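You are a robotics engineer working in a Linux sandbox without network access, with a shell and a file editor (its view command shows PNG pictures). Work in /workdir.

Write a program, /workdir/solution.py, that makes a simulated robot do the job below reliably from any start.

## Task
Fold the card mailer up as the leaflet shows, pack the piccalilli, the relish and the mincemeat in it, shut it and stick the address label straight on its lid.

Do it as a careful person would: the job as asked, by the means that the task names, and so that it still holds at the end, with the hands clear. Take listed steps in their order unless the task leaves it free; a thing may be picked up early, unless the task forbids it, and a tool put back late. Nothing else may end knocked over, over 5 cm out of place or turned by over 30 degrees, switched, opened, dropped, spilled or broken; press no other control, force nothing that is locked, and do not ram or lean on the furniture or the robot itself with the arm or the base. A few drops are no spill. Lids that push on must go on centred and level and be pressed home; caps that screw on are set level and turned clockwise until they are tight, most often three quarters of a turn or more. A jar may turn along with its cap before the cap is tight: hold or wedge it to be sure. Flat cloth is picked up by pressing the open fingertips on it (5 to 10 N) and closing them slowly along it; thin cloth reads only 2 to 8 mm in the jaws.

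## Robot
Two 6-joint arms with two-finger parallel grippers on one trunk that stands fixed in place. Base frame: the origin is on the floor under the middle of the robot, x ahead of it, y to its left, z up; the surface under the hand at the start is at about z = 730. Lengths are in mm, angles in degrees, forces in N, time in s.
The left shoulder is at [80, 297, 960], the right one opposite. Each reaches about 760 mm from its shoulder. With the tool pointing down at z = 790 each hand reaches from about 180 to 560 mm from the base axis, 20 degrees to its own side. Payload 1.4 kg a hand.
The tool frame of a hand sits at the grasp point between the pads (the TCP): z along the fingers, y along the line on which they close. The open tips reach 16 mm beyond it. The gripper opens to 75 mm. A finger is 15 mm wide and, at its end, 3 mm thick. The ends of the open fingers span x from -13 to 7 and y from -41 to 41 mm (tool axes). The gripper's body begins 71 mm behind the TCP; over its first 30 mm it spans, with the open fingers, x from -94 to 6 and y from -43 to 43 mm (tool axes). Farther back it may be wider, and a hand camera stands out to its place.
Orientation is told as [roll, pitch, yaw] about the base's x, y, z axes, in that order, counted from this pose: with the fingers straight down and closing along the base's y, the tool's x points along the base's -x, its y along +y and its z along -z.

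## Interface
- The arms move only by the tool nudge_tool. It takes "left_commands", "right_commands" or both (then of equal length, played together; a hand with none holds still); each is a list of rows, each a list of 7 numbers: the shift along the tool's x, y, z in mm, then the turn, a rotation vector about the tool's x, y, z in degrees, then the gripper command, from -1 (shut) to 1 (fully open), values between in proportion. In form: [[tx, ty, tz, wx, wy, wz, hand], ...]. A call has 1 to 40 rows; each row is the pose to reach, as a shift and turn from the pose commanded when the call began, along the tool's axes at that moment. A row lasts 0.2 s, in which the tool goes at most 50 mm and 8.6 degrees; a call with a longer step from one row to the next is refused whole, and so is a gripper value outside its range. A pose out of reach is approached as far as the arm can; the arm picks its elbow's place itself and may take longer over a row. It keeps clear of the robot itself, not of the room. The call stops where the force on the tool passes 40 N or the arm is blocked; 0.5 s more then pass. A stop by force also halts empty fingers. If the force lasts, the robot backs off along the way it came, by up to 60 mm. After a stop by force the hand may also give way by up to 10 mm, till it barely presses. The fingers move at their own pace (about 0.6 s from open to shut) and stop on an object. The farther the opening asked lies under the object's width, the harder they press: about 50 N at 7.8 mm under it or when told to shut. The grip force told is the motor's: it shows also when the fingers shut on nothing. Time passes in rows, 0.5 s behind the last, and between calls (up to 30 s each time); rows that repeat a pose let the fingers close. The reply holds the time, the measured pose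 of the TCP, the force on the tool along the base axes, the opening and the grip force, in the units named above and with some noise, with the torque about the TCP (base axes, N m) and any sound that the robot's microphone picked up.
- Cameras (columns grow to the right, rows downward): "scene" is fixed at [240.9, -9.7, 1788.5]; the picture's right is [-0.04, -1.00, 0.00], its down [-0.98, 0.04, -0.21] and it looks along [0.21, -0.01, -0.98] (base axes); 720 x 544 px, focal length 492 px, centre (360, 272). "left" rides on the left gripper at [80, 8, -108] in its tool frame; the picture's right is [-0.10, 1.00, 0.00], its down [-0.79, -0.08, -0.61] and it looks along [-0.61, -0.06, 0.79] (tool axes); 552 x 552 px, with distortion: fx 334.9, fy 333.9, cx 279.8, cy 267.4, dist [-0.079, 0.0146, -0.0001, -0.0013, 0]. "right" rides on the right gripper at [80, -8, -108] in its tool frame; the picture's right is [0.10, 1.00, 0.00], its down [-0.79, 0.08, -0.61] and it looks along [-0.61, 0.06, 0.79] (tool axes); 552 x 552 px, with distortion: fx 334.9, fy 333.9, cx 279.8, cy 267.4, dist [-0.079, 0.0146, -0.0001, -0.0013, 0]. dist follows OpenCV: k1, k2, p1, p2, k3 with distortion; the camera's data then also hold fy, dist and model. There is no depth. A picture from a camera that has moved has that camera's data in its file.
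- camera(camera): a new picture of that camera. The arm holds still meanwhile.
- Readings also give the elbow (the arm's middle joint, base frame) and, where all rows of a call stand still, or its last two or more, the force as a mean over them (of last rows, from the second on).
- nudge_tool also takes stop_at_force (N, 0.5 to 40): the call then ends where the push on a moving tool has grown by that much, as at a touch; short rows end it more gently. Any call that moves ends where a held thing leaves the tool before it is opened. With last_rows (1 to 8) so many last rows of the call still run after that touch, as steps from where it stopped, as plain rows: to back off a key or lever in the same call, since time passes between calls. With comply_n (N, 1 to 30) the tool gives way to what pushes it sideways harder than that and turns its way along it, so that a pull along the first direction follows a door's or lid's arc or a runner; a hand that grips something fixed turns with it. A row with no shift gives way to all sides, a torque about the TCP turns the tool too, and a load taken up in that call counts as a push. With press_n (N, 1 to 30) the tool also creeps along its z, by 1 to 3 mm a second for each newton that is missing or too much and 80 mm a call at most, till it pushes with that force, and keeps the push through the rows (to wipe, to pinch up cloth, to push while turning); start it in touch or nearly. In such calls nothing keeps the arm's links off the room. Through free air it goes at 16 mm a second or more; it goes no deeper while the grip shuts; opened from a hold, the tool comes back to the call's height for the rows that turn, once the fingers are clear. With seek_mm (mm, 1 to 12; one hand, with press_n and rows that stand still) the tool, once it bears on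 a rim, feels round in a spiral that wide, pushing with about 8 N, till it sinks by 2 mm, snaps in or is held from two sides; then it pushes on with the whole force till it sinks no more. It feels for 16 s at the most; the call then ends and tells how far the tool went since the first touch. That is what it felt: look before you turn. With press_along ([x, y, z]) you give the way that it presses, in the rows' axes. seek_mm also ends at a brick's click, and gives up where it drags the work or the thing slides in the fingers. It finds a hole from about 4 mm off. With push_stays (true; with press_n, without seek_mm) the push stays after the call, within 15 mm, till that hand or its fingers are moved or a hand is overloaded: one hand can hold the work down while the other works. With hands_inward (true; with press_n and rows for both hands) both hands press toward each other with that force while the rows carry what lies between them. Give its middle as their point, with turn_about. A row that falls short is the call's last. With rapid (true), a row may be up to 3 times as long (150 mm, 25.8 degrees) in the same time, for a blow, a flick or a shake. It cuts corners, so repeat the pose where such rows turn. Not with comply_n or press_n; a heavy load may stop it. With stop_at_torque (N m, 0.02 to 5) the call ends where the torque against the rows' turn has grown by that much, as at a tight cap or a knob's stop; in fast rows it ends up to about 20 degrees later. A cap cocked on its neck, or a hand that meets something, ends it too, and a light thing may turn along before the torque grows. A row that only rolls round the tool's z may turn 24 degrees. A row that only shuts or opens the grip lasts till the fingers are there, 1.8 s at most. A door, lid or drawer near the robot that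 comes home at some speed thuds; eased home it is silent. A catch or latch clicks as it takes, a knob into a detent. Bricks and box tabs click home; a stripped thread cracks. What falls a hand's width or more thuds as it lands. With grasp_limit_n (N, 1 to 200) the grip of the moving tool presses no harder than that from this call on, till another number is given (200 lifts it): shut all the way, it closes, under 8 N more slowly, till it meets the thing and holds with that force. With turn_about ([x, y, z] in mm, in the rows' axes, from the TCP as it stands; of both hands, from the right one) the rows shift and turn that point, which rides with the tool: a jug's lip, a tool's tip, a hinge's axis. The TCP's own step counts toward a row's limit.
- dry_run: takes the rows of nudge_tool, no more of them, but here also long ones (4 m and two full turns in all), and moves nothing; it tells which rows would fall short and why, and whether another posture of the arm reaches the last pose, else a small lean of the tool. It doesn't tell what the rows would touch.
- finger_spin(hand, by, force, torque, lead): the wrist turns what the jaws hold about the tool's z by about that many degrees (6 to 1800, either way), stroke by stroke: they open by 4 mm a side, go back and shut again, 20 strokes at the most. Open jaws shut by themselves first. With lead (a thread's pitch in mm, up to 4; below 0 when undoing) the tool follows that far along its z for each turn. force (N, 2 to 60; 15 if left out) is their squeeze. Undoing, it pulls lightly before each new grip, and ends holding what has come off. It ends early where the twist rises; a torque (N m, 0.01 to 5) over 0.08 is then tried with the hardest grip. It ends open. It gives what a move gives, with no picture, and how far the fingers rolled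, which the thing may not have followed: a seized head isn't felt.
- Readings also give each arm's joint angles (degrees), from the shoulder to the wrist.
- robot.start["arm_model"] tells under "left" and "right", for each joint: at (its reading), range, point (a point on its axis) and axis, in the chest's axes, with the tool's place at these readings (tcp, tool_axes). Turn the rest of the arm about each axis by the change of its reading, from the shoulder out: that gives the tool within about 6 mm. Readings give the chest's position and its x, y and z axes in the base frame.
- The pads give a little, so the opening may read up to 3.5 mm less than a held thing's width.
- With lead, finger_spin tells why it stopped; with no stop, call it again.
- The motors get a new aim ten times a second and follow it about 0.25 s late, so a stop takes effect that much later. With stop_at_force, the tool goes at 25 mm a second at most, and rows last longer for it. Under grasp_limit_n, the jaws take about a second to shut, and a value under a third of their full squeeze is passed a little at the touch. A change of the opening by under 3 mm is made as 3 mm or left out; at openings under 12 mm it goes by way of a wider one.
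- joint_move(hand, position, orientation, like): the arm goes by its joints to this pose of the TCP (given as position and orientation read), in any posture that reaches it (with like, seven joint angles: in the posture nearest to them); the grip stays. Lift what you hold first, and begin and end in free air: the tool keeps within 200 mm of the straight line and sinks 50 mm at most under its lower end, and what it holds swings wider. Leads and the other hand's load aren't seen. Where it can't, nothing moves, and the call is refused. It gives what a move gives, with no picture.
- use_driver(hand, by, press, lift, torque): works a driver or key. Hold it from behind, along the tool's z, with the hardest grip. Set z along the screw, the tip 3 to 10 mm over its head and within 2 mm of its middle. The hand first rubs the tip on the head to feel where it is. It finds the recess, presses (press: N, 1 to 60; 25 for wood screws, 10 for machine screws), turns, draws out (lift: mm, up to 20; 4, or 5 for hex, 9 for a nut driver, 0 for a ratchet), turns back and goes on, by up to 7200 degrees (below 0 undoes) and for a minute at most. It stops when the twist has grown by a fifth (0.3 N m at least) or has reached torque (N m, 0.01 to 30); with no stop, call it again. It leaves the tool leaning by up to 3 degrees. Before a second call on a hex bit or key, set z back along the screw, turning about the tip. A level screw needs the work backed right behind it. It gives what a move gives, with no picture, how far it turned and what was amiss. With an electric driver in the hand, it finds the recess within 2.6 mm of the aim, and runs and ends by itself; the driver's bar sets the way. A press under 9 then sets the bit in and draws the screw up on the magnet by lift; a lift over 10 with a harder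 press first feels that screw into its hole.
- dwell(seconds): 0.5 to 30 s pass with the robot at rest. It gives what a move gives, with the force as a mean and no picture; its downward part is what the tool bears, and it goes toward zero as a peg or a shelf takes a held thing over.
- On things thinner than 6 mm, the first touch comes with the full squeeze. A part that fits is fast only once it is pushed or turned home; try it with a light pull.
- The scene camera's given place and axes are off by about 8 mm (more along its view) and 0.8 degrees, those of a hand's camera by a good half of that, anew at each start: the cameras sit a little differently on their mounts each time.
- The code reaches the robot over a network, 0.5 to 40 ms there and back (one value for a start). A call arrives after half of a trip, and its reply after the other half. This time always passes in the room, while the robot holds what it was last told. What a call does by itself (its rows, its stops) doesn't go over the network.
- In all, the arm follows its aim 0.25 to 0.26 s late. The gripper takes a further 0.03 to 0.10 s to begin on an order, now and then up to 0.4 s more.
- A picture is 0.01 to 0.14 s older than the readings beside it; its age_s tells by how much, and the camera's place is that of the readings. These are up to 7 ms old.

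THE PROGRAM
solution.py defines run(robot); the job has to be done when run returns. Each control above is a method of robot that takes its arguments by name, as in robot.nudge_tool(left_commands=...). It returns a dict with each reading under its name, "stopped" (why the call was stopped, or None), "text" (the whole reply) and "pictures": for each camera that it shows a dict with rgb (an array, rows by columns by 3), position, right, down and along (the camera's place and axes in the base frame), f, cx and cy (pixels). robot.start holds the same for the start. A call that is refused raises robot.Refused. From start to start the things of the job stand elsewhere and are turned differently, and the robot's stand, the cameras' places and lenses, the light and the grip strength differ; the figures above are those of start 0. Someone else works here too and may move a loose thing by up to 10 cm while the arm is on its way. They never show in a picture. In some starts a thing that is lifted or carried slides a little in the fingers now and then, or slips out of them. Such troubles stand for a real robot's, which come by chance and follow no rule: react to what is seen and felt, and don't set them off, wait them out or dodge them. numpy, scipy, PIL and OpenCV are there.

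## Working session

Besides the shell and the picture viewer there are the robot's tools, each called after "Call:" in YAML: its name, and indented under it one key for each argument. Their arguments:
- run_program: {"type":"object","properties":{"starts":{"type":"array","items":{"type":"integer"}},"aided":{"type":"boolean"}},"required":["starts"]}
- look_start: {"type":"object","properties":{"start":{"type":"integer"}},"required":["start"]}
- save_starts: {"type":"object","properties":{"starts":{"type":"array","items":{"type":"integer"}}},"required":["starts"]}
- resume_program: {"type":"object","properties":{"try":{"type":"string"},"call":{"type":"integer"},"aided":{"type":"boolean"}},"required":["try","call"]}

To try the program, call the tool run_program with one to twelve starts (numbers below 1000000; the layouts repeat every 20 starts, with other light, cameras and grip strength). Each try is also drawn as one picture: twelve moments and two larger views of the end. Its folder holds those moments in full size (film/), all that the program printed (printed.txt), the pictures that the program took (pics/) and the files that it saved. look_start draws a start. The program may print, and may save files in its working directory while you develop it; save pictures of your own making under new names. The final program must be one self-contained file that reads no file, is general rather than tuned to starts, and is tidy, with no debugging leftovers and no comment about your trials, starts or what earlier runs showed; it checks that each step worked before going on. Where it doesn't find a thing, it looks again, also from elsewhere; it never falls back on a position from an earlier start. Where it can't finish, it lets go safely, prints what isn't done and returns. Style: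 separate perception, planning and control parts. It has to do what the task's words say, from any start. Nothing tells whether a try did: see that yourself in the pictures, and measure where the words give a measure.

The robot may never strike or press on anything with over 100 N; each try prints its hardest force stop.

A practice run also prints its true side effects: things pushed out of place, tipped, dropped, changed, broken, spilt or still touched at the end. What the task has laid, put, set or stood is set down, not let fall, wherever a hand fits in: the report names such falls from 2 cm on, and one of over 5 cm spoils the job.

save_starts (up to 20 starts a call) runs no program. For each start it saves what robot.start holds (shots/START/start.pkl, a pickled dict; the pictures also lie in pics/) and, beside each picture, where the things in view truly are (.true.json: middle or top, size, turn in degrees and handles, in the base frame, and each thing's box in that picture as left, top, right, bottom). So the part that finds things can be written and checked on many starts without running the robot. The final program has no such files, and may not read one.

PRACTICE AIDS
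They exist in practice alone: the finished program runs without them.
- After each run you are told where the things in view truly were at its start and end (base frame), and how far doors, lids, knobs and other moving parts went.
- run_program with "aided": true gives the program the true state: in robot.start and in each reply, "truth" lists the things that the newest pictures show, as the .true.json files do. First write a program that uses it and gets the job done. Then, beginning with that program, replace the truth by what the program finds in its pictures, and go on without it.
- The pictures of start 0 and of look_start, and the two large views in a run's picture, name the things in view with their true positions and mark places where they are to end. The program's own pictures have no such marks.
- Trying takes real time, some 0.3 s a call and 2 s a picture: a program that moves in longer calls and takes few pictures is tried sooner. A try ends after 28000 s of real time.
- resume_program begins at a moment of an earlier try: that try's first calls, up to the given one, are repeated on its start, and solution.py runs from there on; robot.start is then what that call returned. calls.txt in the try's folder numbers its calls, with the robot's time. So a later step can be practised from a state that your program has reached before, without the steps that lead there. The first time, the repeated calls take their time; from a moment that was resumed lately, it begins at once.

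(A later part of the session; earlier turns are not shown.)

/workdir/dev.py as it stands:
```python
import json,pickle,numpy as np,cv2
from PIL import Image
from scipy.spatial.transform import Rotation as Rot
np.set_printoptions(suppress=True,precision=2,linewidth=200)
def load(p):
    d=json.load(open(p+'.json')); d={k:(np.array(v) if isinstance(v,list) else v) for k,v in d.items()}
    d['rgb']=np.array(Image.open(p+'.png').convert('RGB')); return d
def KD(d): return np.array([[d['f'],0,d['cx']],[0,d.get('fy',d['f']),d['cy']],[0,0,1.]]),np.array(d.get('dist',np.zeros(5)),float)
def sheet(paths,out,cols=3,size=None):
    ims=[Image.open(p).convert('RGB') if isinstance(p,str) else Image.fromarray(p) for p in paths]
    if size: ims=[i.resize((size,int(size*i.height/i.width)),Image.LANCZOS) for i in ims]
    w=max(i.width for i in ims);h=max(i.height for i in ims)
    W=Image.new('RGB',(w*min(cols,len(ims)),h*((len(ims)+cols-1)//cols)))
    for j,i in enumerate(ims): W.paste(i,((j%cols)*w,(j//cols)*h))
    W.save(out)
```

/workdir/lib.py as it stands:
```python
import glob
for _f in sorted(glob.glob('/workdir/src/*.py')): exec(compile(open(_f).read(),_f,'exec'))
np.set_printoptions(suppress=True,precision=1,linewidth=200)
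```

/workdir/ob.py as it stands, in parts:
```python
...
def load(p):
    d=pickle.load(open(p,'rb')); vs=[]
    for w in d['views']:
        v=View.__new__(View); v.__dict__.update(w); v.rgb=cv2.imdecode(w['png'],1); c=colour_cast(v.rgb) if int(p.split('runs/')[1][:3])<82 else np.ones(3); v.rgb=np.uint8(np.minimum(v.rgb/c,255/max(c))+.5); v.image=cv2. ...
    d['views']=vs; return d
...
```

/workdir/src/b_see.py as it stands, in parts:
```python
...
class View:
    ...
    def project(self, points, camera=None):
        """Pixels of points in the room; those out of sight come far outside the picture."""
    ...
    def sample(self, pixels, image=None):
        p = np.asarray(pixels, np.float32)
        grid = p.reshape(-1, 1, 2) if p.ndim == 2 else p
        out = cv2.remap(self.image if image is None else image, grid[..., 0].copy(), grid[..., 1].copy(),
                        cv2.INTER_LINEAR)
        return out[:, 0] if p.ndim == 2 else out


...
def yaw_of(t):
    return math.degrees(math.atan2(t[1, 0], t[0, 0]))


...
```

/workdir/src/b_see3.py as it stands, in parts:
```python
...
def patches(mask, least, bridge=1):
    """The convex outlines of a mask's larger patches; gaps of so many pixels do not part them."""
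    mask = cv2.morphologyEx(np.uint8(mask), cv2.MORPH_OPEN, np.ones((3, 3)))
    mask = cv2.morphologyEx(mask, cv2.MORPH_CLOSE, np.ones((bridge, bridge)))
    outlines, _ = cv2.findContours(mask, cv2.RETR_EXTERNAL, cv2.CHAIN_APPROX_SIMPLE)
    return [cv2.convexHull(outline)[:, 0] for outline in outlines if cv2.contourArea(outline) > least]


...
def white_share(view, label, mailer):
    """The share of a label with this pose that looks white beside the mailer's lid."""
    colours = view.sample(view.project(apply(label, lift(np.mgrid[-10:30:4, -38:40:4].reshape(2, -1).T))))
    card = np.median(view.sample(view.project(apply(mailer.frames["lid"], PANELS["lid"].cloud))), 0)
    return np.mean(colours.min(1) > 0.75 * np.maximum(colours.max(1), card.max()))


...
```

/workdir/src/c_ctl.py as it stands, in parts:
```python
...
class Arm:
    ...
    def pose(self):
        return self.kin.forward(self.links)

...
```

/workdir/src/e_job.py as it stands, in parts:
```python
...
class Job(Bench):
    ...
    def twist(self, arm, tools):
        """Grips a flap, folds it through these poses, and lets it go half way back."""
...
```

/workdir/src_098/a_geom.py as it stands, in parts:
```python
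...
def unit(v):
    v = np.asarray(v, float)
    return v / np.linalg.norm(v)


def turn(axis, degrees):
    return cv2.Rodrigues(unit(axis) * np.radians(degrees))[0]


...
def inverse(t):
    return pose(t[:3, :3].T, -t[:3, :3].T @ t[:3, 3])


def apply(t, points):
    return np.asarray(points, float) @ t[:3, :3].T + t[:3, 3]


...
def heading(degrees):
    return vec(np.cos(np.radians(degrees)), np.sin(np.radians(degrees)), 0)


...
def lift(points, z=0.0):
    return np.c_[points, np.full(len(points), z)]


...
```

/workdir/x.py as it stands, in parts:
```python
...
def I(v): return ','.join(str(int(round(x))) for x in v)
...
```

```bash
cd /workdir; cat src/b_see3.py; grep -n "LABEL" src/*.py | grep -v e_job | head -30; cat ob.py; cat dev_solution.py; cat dev_resume.py; cat solution.py | head -80
```

```text
# ----------------------------------------------------------------------
# Seeing the board, the jars and the label
# ----------------------------------------------------------------------

def patches(mask, least, bridge=1):
    """The convex outlines of a mask's larger patches; gaps of so many pixels do not part them."""
    mask = cv2.morphologyEx(np.uint8(mask), cv2.MORPH_OPEN, np.ones((3, 3)))
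    mask = cv2.morphologyEx(mask, cv2.MORPH_CLOSE, np.ones((bridge, bridge)))
    outlines, _ = cv2.findContours(mask, cv2.RETR_EXTERNAL, cv2.CHAIN_APPROX_SIMPLE)
    return [cv2.convexHull(outline)[:, 0] for outline in outlines if cv2.contourArea(outline) > least]


def rectangle(points):
    """The middle and heading of the rectangle round points on a level, and its sides, the shorter first."""
    (x, y), sides, angle = cv2.minAreaRect(np.float32(points[:, :2]))
    angle += 90 * (sides[0] > sides[1])
    return flat_pose(x, y, (angle + 90) % 180 - 90, points[0, 2]), np.sort(sides)


def find_board(views, blank):
    """The green board under the blank."""
    points = np.vstack([view.on_level(patch, BOARD_Z) for view in views for patch in patches(is_green(view.image), 6000)]
                       + [apply(blank, lift(BLANK, -THICK))])
    frame, (a, b) = rectangle(points[np.linalg.norm(points - blank[:3, 3], axis=1) < 700])
    return Block(frame, (-a / 2, a / 2), (-b / 2, b / 2), (TABLE_Z - BOARD_Z, 0))


def lid_colour(view, name):
    r, g, b = np.moveaxis(np.log(view.image + 10), -1, 0)
    return {"piccalilli": (2.5 * g - b - 1.5 * r > 0.5) & (r > g - 0.06), "relish": (r - 2 * g + b > 0.33) & (r - g > 0.45),
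            "mincemeat": (b - r > 0.45) & (b - g > 0.3)}[name]


def jar_patches(view, name, board, feeder):
    """Patches that may be this jar, each joined with its neighbours: how much of a jar each would be, where it would
    stand, and its outline."""
    found, parts = [], patches(lid_colour(view, name), 40, 7)
    for part in parts:
        ray = view.on_level(part, BOARD_Z + 28).mean(0) - view.pose[:3, 3]
        radius = JAR_RADIUS * view.f[0] / np.linalg.norm(ray)
        near = [other for other in parts if np.linalg.norm(other.mean(0) - part.mean(0)) < 1.6 * radius]
        patch = cv2.convexHull(np.vstack(near))[:, 0]
        place, share = view.on_level(patch, BOARD_Z + 28).mean(0), cv2.contourArea(patch) / (np.pi * radius ** 2)
        clear = board.distance(place) < 170 and not (feeder and feeder.distance(place) < 30)
        if 0.15 < share < 6 and ray @ view.pose[:3, 2] > 0 and clear:
            found.append((min(share, 1 / share + 0.3), place, patch))
    return found


def fit_jar(outlines, middle, tilt, spread):
    """The pose of the middle of a jar whose lid lies within the coloured outlines, where nothing grey hides it, as they
    lie within the jar; and the misfit."""
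    ways = np.array([heading(h)[:2] for h in range(0, 360, 12)]).T
    rings = np.array([JAR_RADIUS * heading(h) + z * Z for z in (19, 11, -19) for h in range(0, 360, 10)])

    def placed(x):
        return pose(from_rotvec((*(tilt + x[3:]), 0)), middle + x[:3])

    def hidden(view, x):
        lid = view.project(apply(placed(x), rings[:72]))
        pixels = lid[(lid @ ways).argmax(0)] - 2 * ways.T
        colours = view.sample(pixels)
        return np.ptp(colours, axis=1) <= 0.27 * colours.max(1)

    def misfit(x, unseen):
        parts = [x / spread]
        for (view, patch), unsure in zip(outlines, unseen):
            seen, reach = (patch @ ways).max(0), view.project(apply(placed(x), rings)) @ ways
            off = seen - np.clip(seen, np.where(unsure, -np.inf, reach[:72].max(0)), reach.max(0))
            parts.append(np.sign(off) * np.sqrt(2 * np.log1p(off ** 2 / 8)))
        return np.concatenate(parts)

    fit = least_squares(misfit, np.zeros(5), args=([False] * len(outlines),), max_nfev=15)
    fit = least_squares(misfit, fit.x, args=([hidden(view, fit.x) for view, _ in outlines],), max_nfev=10)
    return placed(fit.x), fit.cost / len(outlines)


Lie = namedtuple("Lie", "doubt height tilt height_spread tilt_spread")


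def jar_lies(point, board, mailer, fallen):
    """The ways in which a jar may rest near a point: on the level, askew over the board's edge, or fallen."""
    x, y, _ = apply(inverse(board.frame), point)
    beyond = np.abs([x, y]) - board.half[:2]
    inside = PANELS["base"].covers(apply(inverse(mailer.place), [point]))[0]
    level = CARD_Z if inside else BOARD_Z if beyond.max() < 8 else TABLE_Z
    lies = [Lie(0, level + 19, (0, 0), 1.2, 0.5), Lie(6, level + 19, (0, 0), 2, 12)]
    if -15 < beyond.max() < 35:
        outward = board.frame[:3, beyond.argmax()] * np.sign((x, y)[beyond.argmax()])
        lies.append(Lie(1, TABLE_Z + 25, 20 * np.cross(Z, outward)[:2], 1.2, 2))
    if fallen:
        lies.append(Lie(12, level + 70, (0, 0), 6, 12))
        lies += [Lie(2.5, level + 21, 90 * heading(h)[:2], 2, 20) for h in range(0, 360, 45)]
    return lies


def lid_showing(views, name, jar):
    """How brightly the lid's colour shows where the lid would be, if the jar's middle had this pose."""
    around = np.array([heading(h) for h in range(0, 360, 15)])
    points = apply(jar, np.vstack([JAR_RADIUS * around + 16.5 * Z, 16 * around + 19 * Z]))
    normals = np.vstack([around, 0 * around + Z]) @ jar[:3, :3].T
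    shown = []
    for view in views:
        facing = normals @ unit(view.pose[:3, 3] - jar[:3, 3]) > 0.4
        shown += list(view.sample(view.project(points[facing]), view.image.max(2) * lid_colour(view, name)))
    return np.mean(shown)


def find_jar(views, name, board, feeder, mailer, fallen):
    """The pose of a jar's foot and its misfit, or None."""
    found = [(*max(each, key=lambda f: f[0]), view) for view in views for each in [jar_patches(view, name, board, feeder)] if each]
    if not found:
        return None, np.inf
    most, place, *_ = max(found, key=lambda f: f[0])
    outlines = [(view, patch) for share, spot, patch, view in found if share > 0.6 * most and np.linalg.norm(spot - place) < 90]
    place = fit_jar(outlines, place - 9 * Z, (0, 0), vec(99, 99, 2, 0.5, 0.5))[0][:3, 3]
    best, least = None, np.inf
    for doubt, height, tilt, up, tip in jar_lies(place, board, mailer, fallen):
        if doubt < least:
            jar, misfit = fit_jar(outlines, vec(*place[:2], height), tilt, vec(99, 99, up, tip, tip))
            if misfit + doubt < least:
                best, least = jar, misfit + doubt
    if best[2, 2] > 0.7:
        best = pose(None, apply(best, JAR_GRIP - JAR_HEIGHT / 2 * Z) - JAR_GRIP)
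    else:
        best = max((best, best @ pose(turn(X, 180))), key=partial(lid_showing, views, name)) @ pose(None, -JAR_HEIGHT / 2 * Z)
    return best, least + 30 * max(0.7 - most, 0)


LABEL = mirrored([(-31, 42.5), (31, 42.5)])


def fit_label(view, guess):
    """The level pose near a guess that lays the label's outline on white edges, and the share of it that has such edges."""
    flat, direction = along_outline(LABEL, 3.0)
    points, outward, x = lift(flat), np.cross(Z, lift(direction)), np.zeros(6)
    spread = vec(20, 20, 0.3, 0.05, 0.05, 20)
    for reach in (7, 4, 2):
        steps = np.arange(-reach - 1.5, reach + 1.6, 0.25)
        lines = view.project(apply(guess @ twist(x), points[:, None] + steps[:, None] * outward[:, None]))
        white = view.sample(lines).min(2)
        drop = (white[:, :-12] - white[:, 12:]) * (white[:, :-12] > 0.8 * np.percentile(white, 95))
        drop = np.minimum(drop, white[:, :-12] - np.maximum.accumulate(white[:, :11:-1], 1)[:, ::-1] + 15)
        good = (drop.max(1) > 25) & view.inside(lines).all(1)
        pixels, along = lines[good, drop.argmax(1)[good] + 6], direction[good]
        along = np.subtract(*view.project(apply(guess @ twist(x), [points[good] + lift(along), points[good]])))
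        normals = along[:, ::-1] * (1, -1) / np.linalg.norm(along, axis=1, keepdims=True)

        def misfit(x):
            return np.r_[np.sum((view.project(apply(guess @ twist(x), points[good])) - pixels) * normals, 1), x / spread]

        fit = least_squares(misfit, x, loss="soft_l1", f_scale=reach / 6)
        x = fit.x
    return guess @ twist(x), np.sum(np.abs(fit.fun[:-6]) < 1) / len(points)


def white_share(view, label, mailer):
    """The share of a label with this pose that looks white beside the mailer's lid."""
    colours = view.sample(view.project(apply(label, lift(np.mgrid[-10:30:4, -38:40:4].reshape(2, -1).T))))
    card = np.median(view.sample(view.project(apply(mailer.frames["lid"], PANELS["lid"].cloud))), 0)
    return np.mean(colours.min(1) > 0.75 * np.maximum(colours.max(1), card.max()))


def find_label(views, z):
    """The pose of the label where it lies level at about this height, or None."""
    found = []
    for view in views:
        white = view.image.min(2)
        for share in (0.85, 0.72, 0.55):
            for patch in patches((white > share * white.max()) & (white > 0.75 * view.image.max(2)), 400, 5):
                guess, sides = rectangle(view.on_level(patch, z))
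                if np.all(np.abs(sides / np.ptp(LABEL, axis=0) - 1) < 0.25):
                    label, seen = fit_label(view, guess)
                    found += [(seen / np.linalg.norm((label - view.pose)[:3, 3]), label)] * int(seen > 0.6)
    return max(found, key=lambda f: f[0])[1] if found else None
src/b_see3.py:132:LABEL = mirrored([(-31, 42.5), (31, 42.5)])
src/b_see3.py:137:    flat, direction = along_outline(LABEL, 3.0)
src/b_see3.py:174:                if np.all(np.abs(sides / np.ptp(LABEL, axis=0) - 1) < 0.25):
src/d_plan.py:739:LABEL_HEADING = 45
src/d_plan.py:740:LABEL_GRASP = pose(tool_axes(LABEL_HEADING - 90, 64, LABEL_HEADING), (-19, 0, 0)) @ pose(None, -fingertip(0, 0))
src/d_plan.py:741:LABEL_IN_HAND = inverse(LABEL_GRASP) @ about(vec(-19, 0, 0), heading(LABEL_HEADING + 90), 27)
src/d_plan.py:742:LABEL_SPOT = vec(0, -20, 53)
src/d_plan.py:743:LABEL_SLIDE = flat_pose(4, 3, 1.8, 0)
from x import *
from dev import sheet
def load(p):
    d=pickle.load(open(p,'rb')); vs=[]
    for w in d['views']:
        v=View.__new__(View); v.__dict__.update(w); v.rgb=cv2.imdecode(w['png'],1); c=colour_cast(v.rgb) if int(p.split('runs/')[1][:3])<82 else np.ones(3); v.rgb=np.uint8(np.minimum(v.rgb/c,255/max(c))+.5); v.image=cv2.GaussianBlur(v.rgb.astype(np.float32),(0,0),.7); vs.append(v)
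    d['views']=vs; return d
if __name__=='__main__':
    ps=sorted(glob.glob(sys.argv[1])); ims=[v.rgb for p in ps for v in load(p)['views']]; print(ps)
    sheet(ims[:20],'v/s.png',int(sys.argv[3]) if len(sys.argv)>3 else 4,int(sys.argv[2]) if len(sys.argv)>2 else 360)
import sys; sys.path.insert(0,'/workdir')
from x import *
def run(robot):
    HALT.add(('*',5)); finish(start(robot))
import sys; sys.path.insert(0,'/workdir')
from x import *
def run(robot):
    HALT.update({'open the lid again','stick the label on',('shut the lid',2)})
    t=robot.start['time']
    for d in glob.glob('/workdir/runs/102_*'):
        for c,u in re.findall(r'STEP .* #(\d+) t=(\d+)',open(d+'/log.txt').read()):
            if abs(int(u)-t)<1.5:
                job=pickle.load(open(f'{d}/at{c}.pkl','rb'))[0]
                if np.abs(np.array(job.rig.reply['left_position'])-robot.start['left_position']).max()<1: return finish(restore(robot,102,int(c),d.split('start')[1]))
    print('no match')
import sys; sys.path.insert(0,'/workdir')
from x import *
def run(robot):
    c=int(re.findall(r'STEP stick.* #(\d+)',open('/workdir/runs/102_start321/log.txt').read())[0])
    self=job=restore(robot,102,c,321)
    rig, arm, helper, mailer = self.rig, self.right, self.left, self.mailer
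    def L(s,look=False):
        if look: keep(job,'lab',[rig.look(helper),rig.look(arm)])
        t=rig.robot.seen['address label']; log(s,rig.robot.n,I(t['centre']),t['yaw'],t['tilt'],t['foot_top_z'],'w',arm.width,'m',I(arm.miss),I(rotvec(arm.pose[:3,:3]@arm.wanted[:3,:3].T)*10))
    laid = mailer.place @ pose(None, LABEL_SPOT) @ inverse(LABEL_SLIDE) @ LABEL_GRASP
    self.see_label([self.look_down(arm, self.label[:3, 3], 230)])
    grasp, back = shifted(self.label @ LABEL_GRASP, 4 * Z), self.label[:3, :3] @ -heading(LABEL_HEADING)
    arm.tip = fingertip(0, 0)
    self.go(arm, shifted(grasp, 50 * back), 44)
    rig.settle(arm)
    rig.creep(arm, [shifted(grasp, far * back) for far in (30, 14, 0)]); L('at',1)
    rig.grip(arm, 0); L('grip',1)
    for z in (5,12,25,45):
        rig.move(arm, shifted(grasp, vec(-5, 0, 45)*z/45), step=5); L(f'up{z}',z in(12,45))
    self.go(arm, shifted(laid, 50 * Z), 0, 40)
    rig.settle(arm); self.watch([helper]); L('over',1)
    for z in (20,10,5):
        rig.move(arm, shifted(laid, z * Z), step=4); L(f'down{z}',z==5)
    rig.grip(arm, 8); L('open',1)
    rig.grip(arm, 0); L('regrip',1)
    rig.move(arm, shifted(laid, 20 * Z), step=4); L('lift',1)
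```

```bash
cd /workdir; cat x.py; ls runs/102_*/held_label*; python ob.py 'runs/102_*/held_label*.pkl' 400 4
```

```text
# helpers for experiments only
import sys; sys.path.insert(0,'/workdir')
import lib
from lib import *
import pickle, json, builtins, os, time, glob, traceback
QUIET=set(); HALT=set(); REAL=set()
def truth(r):
    return {t['name'].replace('card mailer ','').replace('card mailer','M'):t for t in r.get('truth',[])}
KEYS=['time','_position','_orientation','_ft_force','_moment','_width','_grip_force','_joint','_elbow','chest','joints allow','mean force','stops so far']
def extra(r): return ' | '.join(l for l in r['text'].split('\n') if not any(k in l.split(':')[0] for k in KEYS))
def log(*a):
    if os.getcwd()=='/workdir': return builtins.print(*a,flush=True)
    with open('log.txt','a') as f: builtins.print(*a,file=f)
def I(v): return ','.join(str(int(round(x))) for x in v)
class Tap:
    """counts calls so that a saved state can be resumed"""
    def __init__(s,robot,n=0): s._r=robot; s.n=n; s.start=robot.start; s.Refused=robot.Refused; s.seen=truth(robot.start); s.fresh={}
    def __getattr__(s,k):
        f=getattr(s._r,k)
        def g(**kw):
            r=f(**kw); s.n+=1; s.seen.update(truth(r)); s.fresh={**s.fresh,**truth(r)} if k=='camera' else truth(r)
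            if r.get('stopped') or (k=='nudge_tool' and extra(r)): log('   call',s.n,k,extra(r)[:230])
            return r
        return g
class Fake:
    def __init__(s,n): s.n=n; s.t=0; s.fresh={}
    def camera(s,camera): return {}
    def dwell(s,seconds): s.t+=seconds; s.n+=1
def fake_send(self,commands,**o):
    rows=max(len(c) for c in commands.values()); self.robot.t+=rows*.2+.5; self.robot.n+=1; self.clicks+=1
    for a,c in commands.items():
        g=min(platform_gap(t,a.opening) for t in c)
        if g<3: log('   PLATFORM gap',a.hand,round(g))
        b=self.other(a); g=arms_margin(a,np.array(c),a.opening,Stance(b,b.told[None],b.opening)).min()
        if g<-10: log('   ARMS',a.hand,round(g),self.robot.n)
        a.told=c[-1]; a.q=a.cal.motor_angles(a.kin.solve(a.wanted),a.lead); a.width=40 if o.get('grasp_limit_n')==30 or (a.opening==0 and a.width==40) else a.opening
    self.reply={**self.reply,'time':round(self.robot.t,1),'truth':[],'stopped':None}
def go_fake(): Rig.send=fake_send; Rig.note=lambda s,r: r; Rig.look=lambda s,a: type("V",(),{"pose":a.pose@a.cal.mount}); lib.find_board=lambda v,p: Block(p,(-130.5,264),(-430,430),(-12,-3)); lib.find_label=lambda v,z: SHUTTING_PLACE
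def isfake(job): return isinstance(job.rig.robot,Fake)
def save(job,name):
    if isfake(job): return
    r=job.rig.robot; job.rig.robot=None; job.seen=r.seen; rep=job.rig.reply; job.rig.reply={k:v for k,v in rep.items() if k!='pictures'}
    for a in job.rig.arms.values():
        if a.cal.ends: a.cal.ends[0].rgb=a.cal.ends[0].image=None
    pickle.dump((job,r.n),open(f'at{r.n}.pkl','wb')); job.rig.robot=r; job.rig.reply=rep
def restore(robot,run,call,start='*'):
    job,n=pickle.load(open(glob.glob(f'/workdir/runs/{run:03d}_*start{start}')[0]+f'/at{call}.pkl','rb'))
    job.tries=getattr(job,"tries",Counter()); job.count=Counter()
    for name in re.findall(rf'STEP (.*) #{call} ',open(glob.glob(f'/workdir/runs/{run:03d}_*start{start}')[0]+'/log.txt').read())[-1:]: job.tries[name]-=int(job.tries[name]>0)
    job.dropped=getattr(job,'dropped',{'relish'}); job.last_roll=getattr(job,'last_roll',None); job.last_step=getattr(job,'last_step',None)
    for a in job.rig.arms.values(): a.casts=getattr(a,'casts',[np.ones(3)])
    if robot is None: job.rig.robot=Fake(n); job.rig.robot.seen=job.seen; go_fake()
    else: job.rig.robot=Tap(robot,n); job.rig.note(robot.start); job.rig.robot.seen={**job.seen,**job.rig.robot.seen}
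    return job
def layout(s):
    seen={}
    for f in glob.glob(f'/workdir/shots/{s}/pics/*.true.json'):
        d=json.load(open(f)); seen.update(truth({'truth':d if isinstance(d,list) else d.get('things',d)}))
    return seen
def fake_job(s):
    r=Fake(0); r.start=pickle.load(open(f'/workdir/shots/{s}/start.pkl','rb')); r.seen=layout(s); go_fake()
    job=Job(r); [(a.cal.set(x),a.restart()) for a,x in zip((job.left,job.right),pickle.load(open('/workdir/v/xs.pkl','rb')).get(int(s),[]))]; job.mailer=Mailer(true_place(r.seen)); job.D=np.eye(4); job.park(job.left,job.right); job.explore()
    return job
ab=lambda n:{'lid':'lid','left inner wall':'lin','right inner wall':'rin'}.get(n) or ''.join(w[0] for w in n.split())
def state(T):
    m=T.get('M')
    return (f"M{I(m['centre'])} y{m['yaw']:.0f} t{m['tilt']:.0f} " if m else '')+' '.join(f"{ab(n)}={t:.0f}" for n,t in sorted(true_angles(T).items()) if abs(t)>1.4)
def at(R,p,pt=(0,0,16)): return pose(R,np.asarray(p,float)-R@np.asarray(pt,float))
def felt(a):
    tool,points,axes=a.kin.chain(a.links)
    J=np.cross(axes,apply(tool,a.tip)-points)/1000
    lag=a.lag; eff=a.STIFFNESS*(lag-a.FRICTION*a.way); s=a.STIFFNESS*a.FRICTION
    return np.linalg.lstsq(J/s[:,None],eff/s,rcond=None)[0]
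_last={}
def changes(job):
    out=[]
    for t in state(job.rig.robot.fresh).split():
        k=t.split('=')[0] if '=' in t else t[0]
        if _last.get(k)!=t: out.append(t)
        _last[k]=t
    return ' '.join(out)
def trace(job,a,s=''):
    if isfake(job) or s.strip() in QUIET: return
    log(' ',s,f't={job.rig.reply["time"]:.0f}',a.hand[0],I(apply(inverse(job.mailer.place),a.at)),'m',I(a.miss),'F',I(felt(a)),f'w{a.width:.0f}',changes(job))
def describe(t):
    z=t[:3,2]; lean=float(lean_of(t[:3,:3])); tw=math.degrees(math.atan2(z[1],z[0]))
    R=turn(np.cross(heading(tw),Z),lean).T@t[:3,:3]@TOOL_DOWN if lean>.1 else t[:3,:3]@TOOL_DOWN
    return f"{yaw_of(R):.0f}/{lean:.0f}/{tw if lean>.1 else 0:.0f}"
def trace_plan(arm,cost,*paths):
    log('   plan',arm.hand[0],f'{cost:.0f}',*([] if 'plan' in QUIET else ['|'+describe(p[0])+(' '+describe(p[-1]) if len(p)>1 else '') for p in paths]))
class Halt(BaseException): pass
T0=time.time()
def trace_step(job,name):
    save(job,name); log('STEP',name,f'#{job.rig.robot.n} t={job.rig.reply["time"]:.0f} real={time.time()-T0:.0f} cpu={time.process_time():.0f}')
    job.count=getattr(job,'count',Counter()); job.count[name]+=1
    if name in HALT or (name,job.count[name]) in HALT or ('*',job.count[name]) in HALT: raise Halt
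lib.trace_error=lambda e: isinstance(e,Trouble) or log('CRASH',traceback.format_exc()[-700:])
lib.trace_fit=lambda a: a>.75 or log(' NOTE agreement',round(a,2))
lib.trace,lib.trace_plan,lib.trace_step=trace,trace_plan,trace_step
lib.print=lambda *a: (log('PRINT',*a),os.getcwd()=='/workdir' or builtins.print(*a))
# ---------------------------------------------------------------- truth stand-ins
def true_place(T):
    m=T['M']; ax=[math.degrees(math.atan2(*(np.array(T[n]['axis'][1::-1])*s)))-90 for n,s in(('front wall',1),('back wall',-1)) if n in T and 'axis' in T[n]]
    return flat_pose(*m['centre'][:2],np.mean(ax) if ax else m['yaw']+90,CARD_Z)
def true_angles(T):
    A={n:t['now'] for n,t in T.items() if n in PANELS and 'now' in t}
    R=true_place(T)[:3,:3] if 'M' in T else np.eye(3)
    for s,k in SIDES.items():
        for e,g in (('front',-1),('back',1)):
            if f'{s} {e} ear' in A: a=k*np.array(T[f'{s} {e} ear']['axis'])@R; A.setdefault(e+' wall',math.degrees(math.atan2(g*a[2],a[0])))
    for s,k in SIDES.items():
        if s+' lid wing' in A and 'back wall' in A: a=k*np.array(T[s+' lid wing']['axis'])@R; A.setdefault('lid',(math.degrees(math.atan2(a[2],a[0]))+60)%360-60-A['back wall'])
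    return A
def true_jar(job,n):
    t=job.rig.robot.seen[n]; return pose(None,apply(job.D,vec(*t['centre'])-19*Z))
def true_label(job):
    t=job.rig.robot.seen['address label']; return job.D@flat_pose(*t['centre'][:2],t['yaw']+90,t['centre'][2])
def keep(job,kind,views,**more):
    if isfake(job): return
    r=job.rig.robot; vs=[{**{k:v for k,v in w.__dict__.items() if k in('f','centre','dist','given','pose','hand','width')},'png':cv2.imencode('.png',w.rgb,[cv2.IMWRITE_PNG_COMPRESSION,1])[1]} for w in views]
    pickle.dump(dict(views=vs,mailer=job.mailer,fresh=r.fresh,seen=dict(r.seen),D=getattr(job,'D',None),jars=dict(job.jars),label=job.label,board=job.board,hands={h:(a.pose,a.width) for h,a in job.rig.arms.items()},**more),open(f'{kind}{r.n:04d}.pkl','wb'))
def _label(job,views):
    job.label=true_label(job); job.feeder=Block(job.label,(-8,113),(-60,58),(-75,0)); return True
def _jar(job,views,name,**k):
    if name not in job.jars and name not in job.mailer.contents: job.jars[name]=true_jar(job,name)
    if name in job.jars and well_packed(name,inverse(job.mailer.place)@job.jars[name]): job.mailer=job.mailer.filled({**job.mailer.contents,name:JAR_SLOTS[name]}); del job.jars[name]
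    return 0
def _mailer(job,views,before):
    if isfake(job):
        if any(is_locked(job.mailer,s) for s in SIDES): job.mailer=job.mailer.bent({'front wall':90,'back wall':90})
        return True
    T=job.rig.robot.fresh
    job.mailer=job.mailer.moved(job.D@true_place(T) if 'M' in T else job.mailer.place).bent(true_angles(T))
def _wrap(kind,standin,after=None):
    real=getattr(Job,'see_'+kind,None)
    def f(job,views,*a,**k):
        if isfake(job): return standin(job,views,*a,**k)
        if k.get('worst')!=5: keep(job,kind,views,args=a[:1])
        job.out=out=real(job,views,*a,**k)
        if after: after(job,*a[:1],**k)
        return out
    setattr(Job,'see_'+kind,f)
def _after_mailer(job,*a):
    T=job.rig.robot.fresh; m=job.mailer; err=''
    if True:
        A=true_angles(T); bad={n:t for n,t in A.items() if abs(t-m.angles[n])>12 and 'top' not in n and 'inner' not in n}
        err=' '.join(f"{ab(n)}~{m.angles[n]:.0f}" for n in PANELS if (abs(A[n]-m.angles[n])>4 if n in A else abs(m.angles[n]-a[0].angles[n])>4))
        if 'M' in T:
            e=untwist(inverse(job.D@true_place(T))@m.place)[[0,1,5]]; err='| err '+I(e)+' '+err
            if (np.abs(e).max()>5 or bad) and 'fix' in REAL: err+=' VISIONFAIL'; _mailer(job,None,None)
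        else: err=I([*m.place[:2,3],yaw_of(m.place)])+' '+err
    log(' SEE',f'#{job.rig.robot.n}',state(T),err)
def _after_jar(job,n,worst=np.inf,**k):
    t=job.rig.robot.seen.get(n); j=job.jars.get(n); c=job.mailer.contents.get(n)
    p=j[:3,3] if j is not None else job.mailer.point('base',*c,0) if c is not None else 0*Z
    e=p-true_jar(job,n)[:3,3] if t else 0*Z
    if worst!=5 or (np.abs(e).max()>10 and _last.get(n)!=I(e)): _last[n]=I(e); log(' JAR',f'#{job.rig.robot.n}',n[:4],'in '+I(c) if c is not None else I(p),'LYING'*int(j is not None and j[2,2]<.9),f'fit {job.out:.0f}','err',I(e),'tilt '+str(t['tilt']) if t and t['tilt']>2 else '')
def _after_label(job,*a):
    t=job.rig.robot.seen.get('address label')
    if t and job.label is not None: log(' LABEL',job.out,'err',I(untwist(inverse(true_label(job))@job.label)[[0,1,2,5]]),t['tilt'])
_wrap('label',_label,_after_label); _wrap('jar',_jar,_after_jar); _wrap('mailer',_mailer,_after_mailer); _wrap('held_label',lambda *a:None)
lib.trace_note=lambda *a: log(' NOTE',*a)
def start(robot):
    job=Job(Tap(robot)); job.survey(); T=job.rig.robot.seen
    if T: job.D=job.mailer.place@inverse(true_place(T)); log('frame',I(apply(job.D,job.mailer.place[:3,3])-job.mailer.place[:3,3]),f'{yaw_of(job.D):.1f}')
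    log('sightings',[len(a.cal.sightings) for a in job.rig.arms.values()],[a.cal.ends is not None for a in job.rig.arms.values()])
    job.explore(); return job
def finish(job):
    try: job.work(); job.withdraw()
    except Halt: log('HALT')
    except Exception: log('CRASH',traceback.format_exc()[-700:])
    T=job.rig.robot.seen; save(job,'end')
    log('END',f'#{job.rig.robot.n} t={job.rig.reply["time"]:.0f} real={time.time()-T0:.0f}',[n for n,_ in job.steps()][:1],*([] if isfake(job) or not T else [state(T),[(I(T[n]['centre']),T[n]['yaw'],T[n]['tilt']) for n in JARS+('address label',)]]))
def why(job,a,t,turns=None,n=6):
    turns=ANY_WAY if turns is None else turns
    c=t.liking(turns) if t.liking else np.zeros(len(turns)); ok=np.isfinite(c); tools=touching(turns,t)[ok]
    q=a.kin.solve(tools); sl=a.cal.slack(q); room=Room([t.mailer],job.things()); cloud=room.cloud; f,r=margins(a,tools,t.width,room)
    print(t.point,'liked',ok.sum(),'reach',(sl>4).sum(),'room',((sl>4)&(r>-8)).sum())
    for i in np.argsort(-np.minimum(2*(sl-4),r+8))[:n]:
        T=tools[i:i+1]; b=a.kin.forearm(T)
        print('  ',describe(tools[i]),'slack',round(sl[i]),q[i].round(0),'fing',round(f[i]),'rest',round(r[i]),'plat',round(platform_gap(tools[i],t.width)),'platball',round((PLATFORM.distance(b)-Kinematics.RADII).min()),'body',hand_gaps(T,t.width,cloud)[1].round(0),'ball',ball_gaps(b,cloud).round(0))
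runs/102_start305/held_label0644.pkl
runs/102_start306/held_label0538.pkl
runs/102_start307/held_label0558.pkl
runs/102_start311/held_label0657.pkl
runs/102_start312/held_label0616.pkl
runs/102_start315/held_label0756.pkl
runs/102_start317/held_label0654.pkl
runs/102_start318/held_label0661.pkl
runs/102_start319/held_label0646.pkl
runs/102_start319/held_label0669.pkl
runs/102_start320/held_label0566.pkl
runs/102_start321/held_label0587.pkl
['runs/102_start305/held_label0644.pkl', 'runs/102_start306/held_label0538.pkl', 'runs/102_start307/held_label0558.pkl', 'runs/102_start311/held_label0657.pkl', 'runs/102_start312/held_label0616.pkl', 'runs/102_start315/held_label0756.pkl', 'runs/102_start317/held_label0654.pkl', 'runs/102_start318/held_label0661.pkl', 'runs/102_start319/held_label0646.pkl', 'runs/102_start319/held_label0669.pkl', 'runs/102_start320/held_label0566.pkl', 'runs/102_start321/held_label0587.pkl']
```

View /workdir/v/s.png

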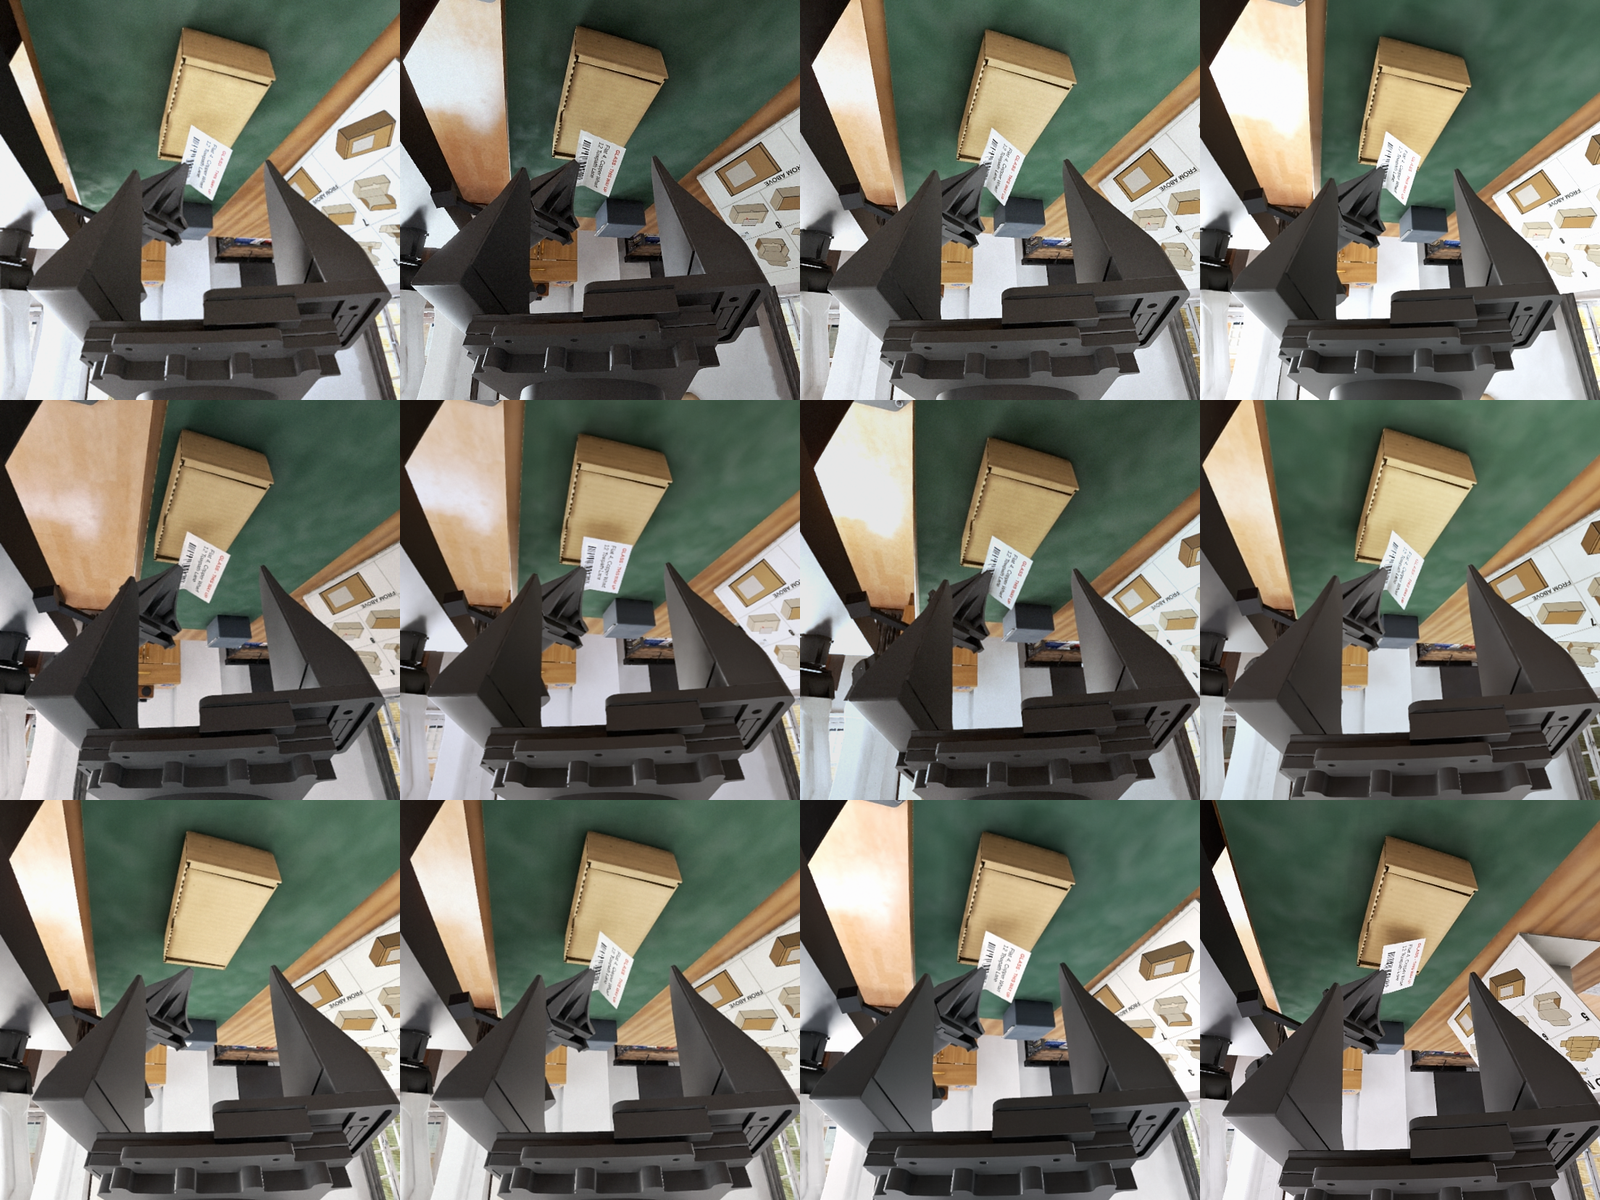

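```bash
cd /workdir; cat > t.py <<'E'
from ob import *
def fit_held(view, guess):
    ways = np.array([heading(h)[:2] for h in range(0, 360, 12)]).T
    white = view.image.min(2)
    mid = view.project(guess[None,:3,3])[0]
    pts=view.project(apply(guess, lift(np.mgrid[-10:30:4, -38:40:4].reshape(2, -1).T)))
    level=np.percentile(view.sample(pts).min(1),85)
    ps=patches((white > 0.72 * level) & (white > 0.75 * view.image.max(2)), 400, 5)
    patch=min(ps,key=lambda p: np.linalg.norm(p.mean(0)-mid))
    seen=(patch@ways).max(0)
    G=pose(None,(-19,0,0))
    def placed(x): return guess@G@twist(x)@inverse(G)
    def misfit(x):
        return np.r_[(view.project(apply(placed(x),lift(LABEL)))@ways).max(0)-seen, x/vec(3,3,2,8,8,8)]
    f=least_squares(misfit,np.zeros(6),loss='soft_l1',f_scale=2)
    return placed(f.x),f,patch
def flat_yaw(T):
    n=T[:3,2]; ax=np.cross(n,Z); a=math.degrees(math.acos(n[2]))
    return yaw_of(turn(unit(ax),a)@T[:3,:3])
ims=[]
for p in sorted(glob.glob('runs/102_*/held_label*.pkl')):
    d=load(p); v=d['views'][0]; g=d['hands']['right'][0]@LABEL_IN_HAND
    if white_share(v,g,d['mailer'])<.35: continue
    T,f,patch=fit_held(v,g)
    end=[l for l in open(p.split('held')[0]+'log.txt') if l.startswith('END')][0]
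    my=float(re.findall(r' y(-?\d+) ',end)[0]); ly=float(re.findall(r"', (-?[\d.]+), [\d.]+\)\]",end)[0])
    note=[l.strip() for l in open(p.split('held')[0]+'log.txt') if 'NOTE label' in l][-1]
    t=d['seen']['address label']; M=inverse(d['mailer'].place)
    print(p[9:17],I(f.x),round(f.cost,1),'| flat',round(flat_yaw(M@T),1),'guess',round(flat_yaw(M@g),1),'tilt',round(math.degrees(math.acos(T[2,2]))),t['tilt'],'pos err',I(T[:3,3]-apply(d['D'],vec(*t['centre']))),'at',I((M@T)[:3,3]),'| truth held',t['yaw']-d['seen']['M']['yaw'],'final',ly-my,note[10:])
    im=v.rgb.copy(); cv2.polylines(im,[np.int32(v.project(apply(T,lift(LABEL)))*16)],True,(255,0,0),1,cv2.LINE_AA,4); ims.append(cv2.resize(im[150:310,200:360],(400,400),interpolation=cv2.INTER_CUBIC))
sheet(ims,'v/s.png',4,400)
E
OMP_NUM_THREADS=1 python t.py
```

```text
start305 13,9,-6,-56,-3,-29 127.3 | flat -25.1 guess -1.8 tilt 79 46 pos err 10,-8,-13 at 5,-24,93 | truth held 1.0 final 0.0  [  2.2 -18.3  54.2  -0.   -1.7  -0.4]
start306 13,-4,-7,4,-50,3 49.0 | flat 8.8 guess -1.7 tilt 33 34 pos err 1,-1,-2 at 1,-26,102 | truth held 3.0 final 3.0  [  1.  -24.1  53.1  -0.   -0.    2.3]
start307 10,5,0,-45,10,-27 141.9 | flat -26.1 guess -1.9 tilt 71 59 pos err 13,-12,-11 at 3,-28,96 | truth held 1.0 final 0.0  [  0.2 -19.2  53.2  -0.   -0.    0.4]
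start311 9,7,-6,-55,6,-34 117.6 | flat -32.4 guess -1.8 tilt 81 54 pos err 10,-12,-13 at 0,-30,91 | truth held 3.0 final -1.0  [  0.8 -20.7  53.1  -0.   -0.9  -1.4]
start312 17,1,-9,-57,-11,-29 129.3 | flat -22.3 guess -1.7 tilt 79 41 pos err 8,-9,-12 at 7,-30,92 | truth held -1.0 final 1.0  [  3.7 -24.9  53.    0.   -0.4   0.6]
start315 10,-2,-7,4,-31,5 44.9 | flat 7.6 guess -2.0 tilt 17 19 pos err 1,-2,-4 at 1,-25,95 | truth held 2.0 final 0.0  [  5.5 -24.6  53.4   0.   -1.1   0.7]
start317 11,5,-6,-59,-4,-30 162.7 | flat -25.5 guess -1.6 tilt 81 47 pos err 12,-9,-13 at 3,-27,95 | truth held 0.0 final -1.0  [ -4.4 -21.9  53.5  -0.   -0.   -0.8]
start318 10,8,-4,-52,2,-42 108.9 | flat -41.4 guess -1.9 tilt 77 61 pos err 11,-12,-11 at 2,-28,98 | truth held 3.0 final 1.0  [ -0.5 -22.9  54.6   0.   -1.5   1.7]
start319 13,7,-2,-53,8,-35 95.7 | flat -35.2 guess -1.8 tilt 78 59 pos err 12,-14,-10 at 6,-26,100 | truth held 5.0 final 2.0  [  1.7 -18.6  53.    0.   -0.7   1.5]
start320 14,4,-11,-59,-8,-23 142.9 | flat -17.0 guess -2.4 tilt 81 38 pos err 10,-11,-17 at 5,-29,88 | truth held 2.0 final -3.0  [ -0.5 -20.   53.3  -0.   -0.8  -3.7]
start321 17,-12,-16,2,0,11 55.3 | flat 9.3 guess -1.9 tilt 26 31 pos err 7,-15,-13 at 4,-40,78 | truth held 7.0 final 7.0  [ -1.1 -16.4  53.1  -0.   -0.    7.4]
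```

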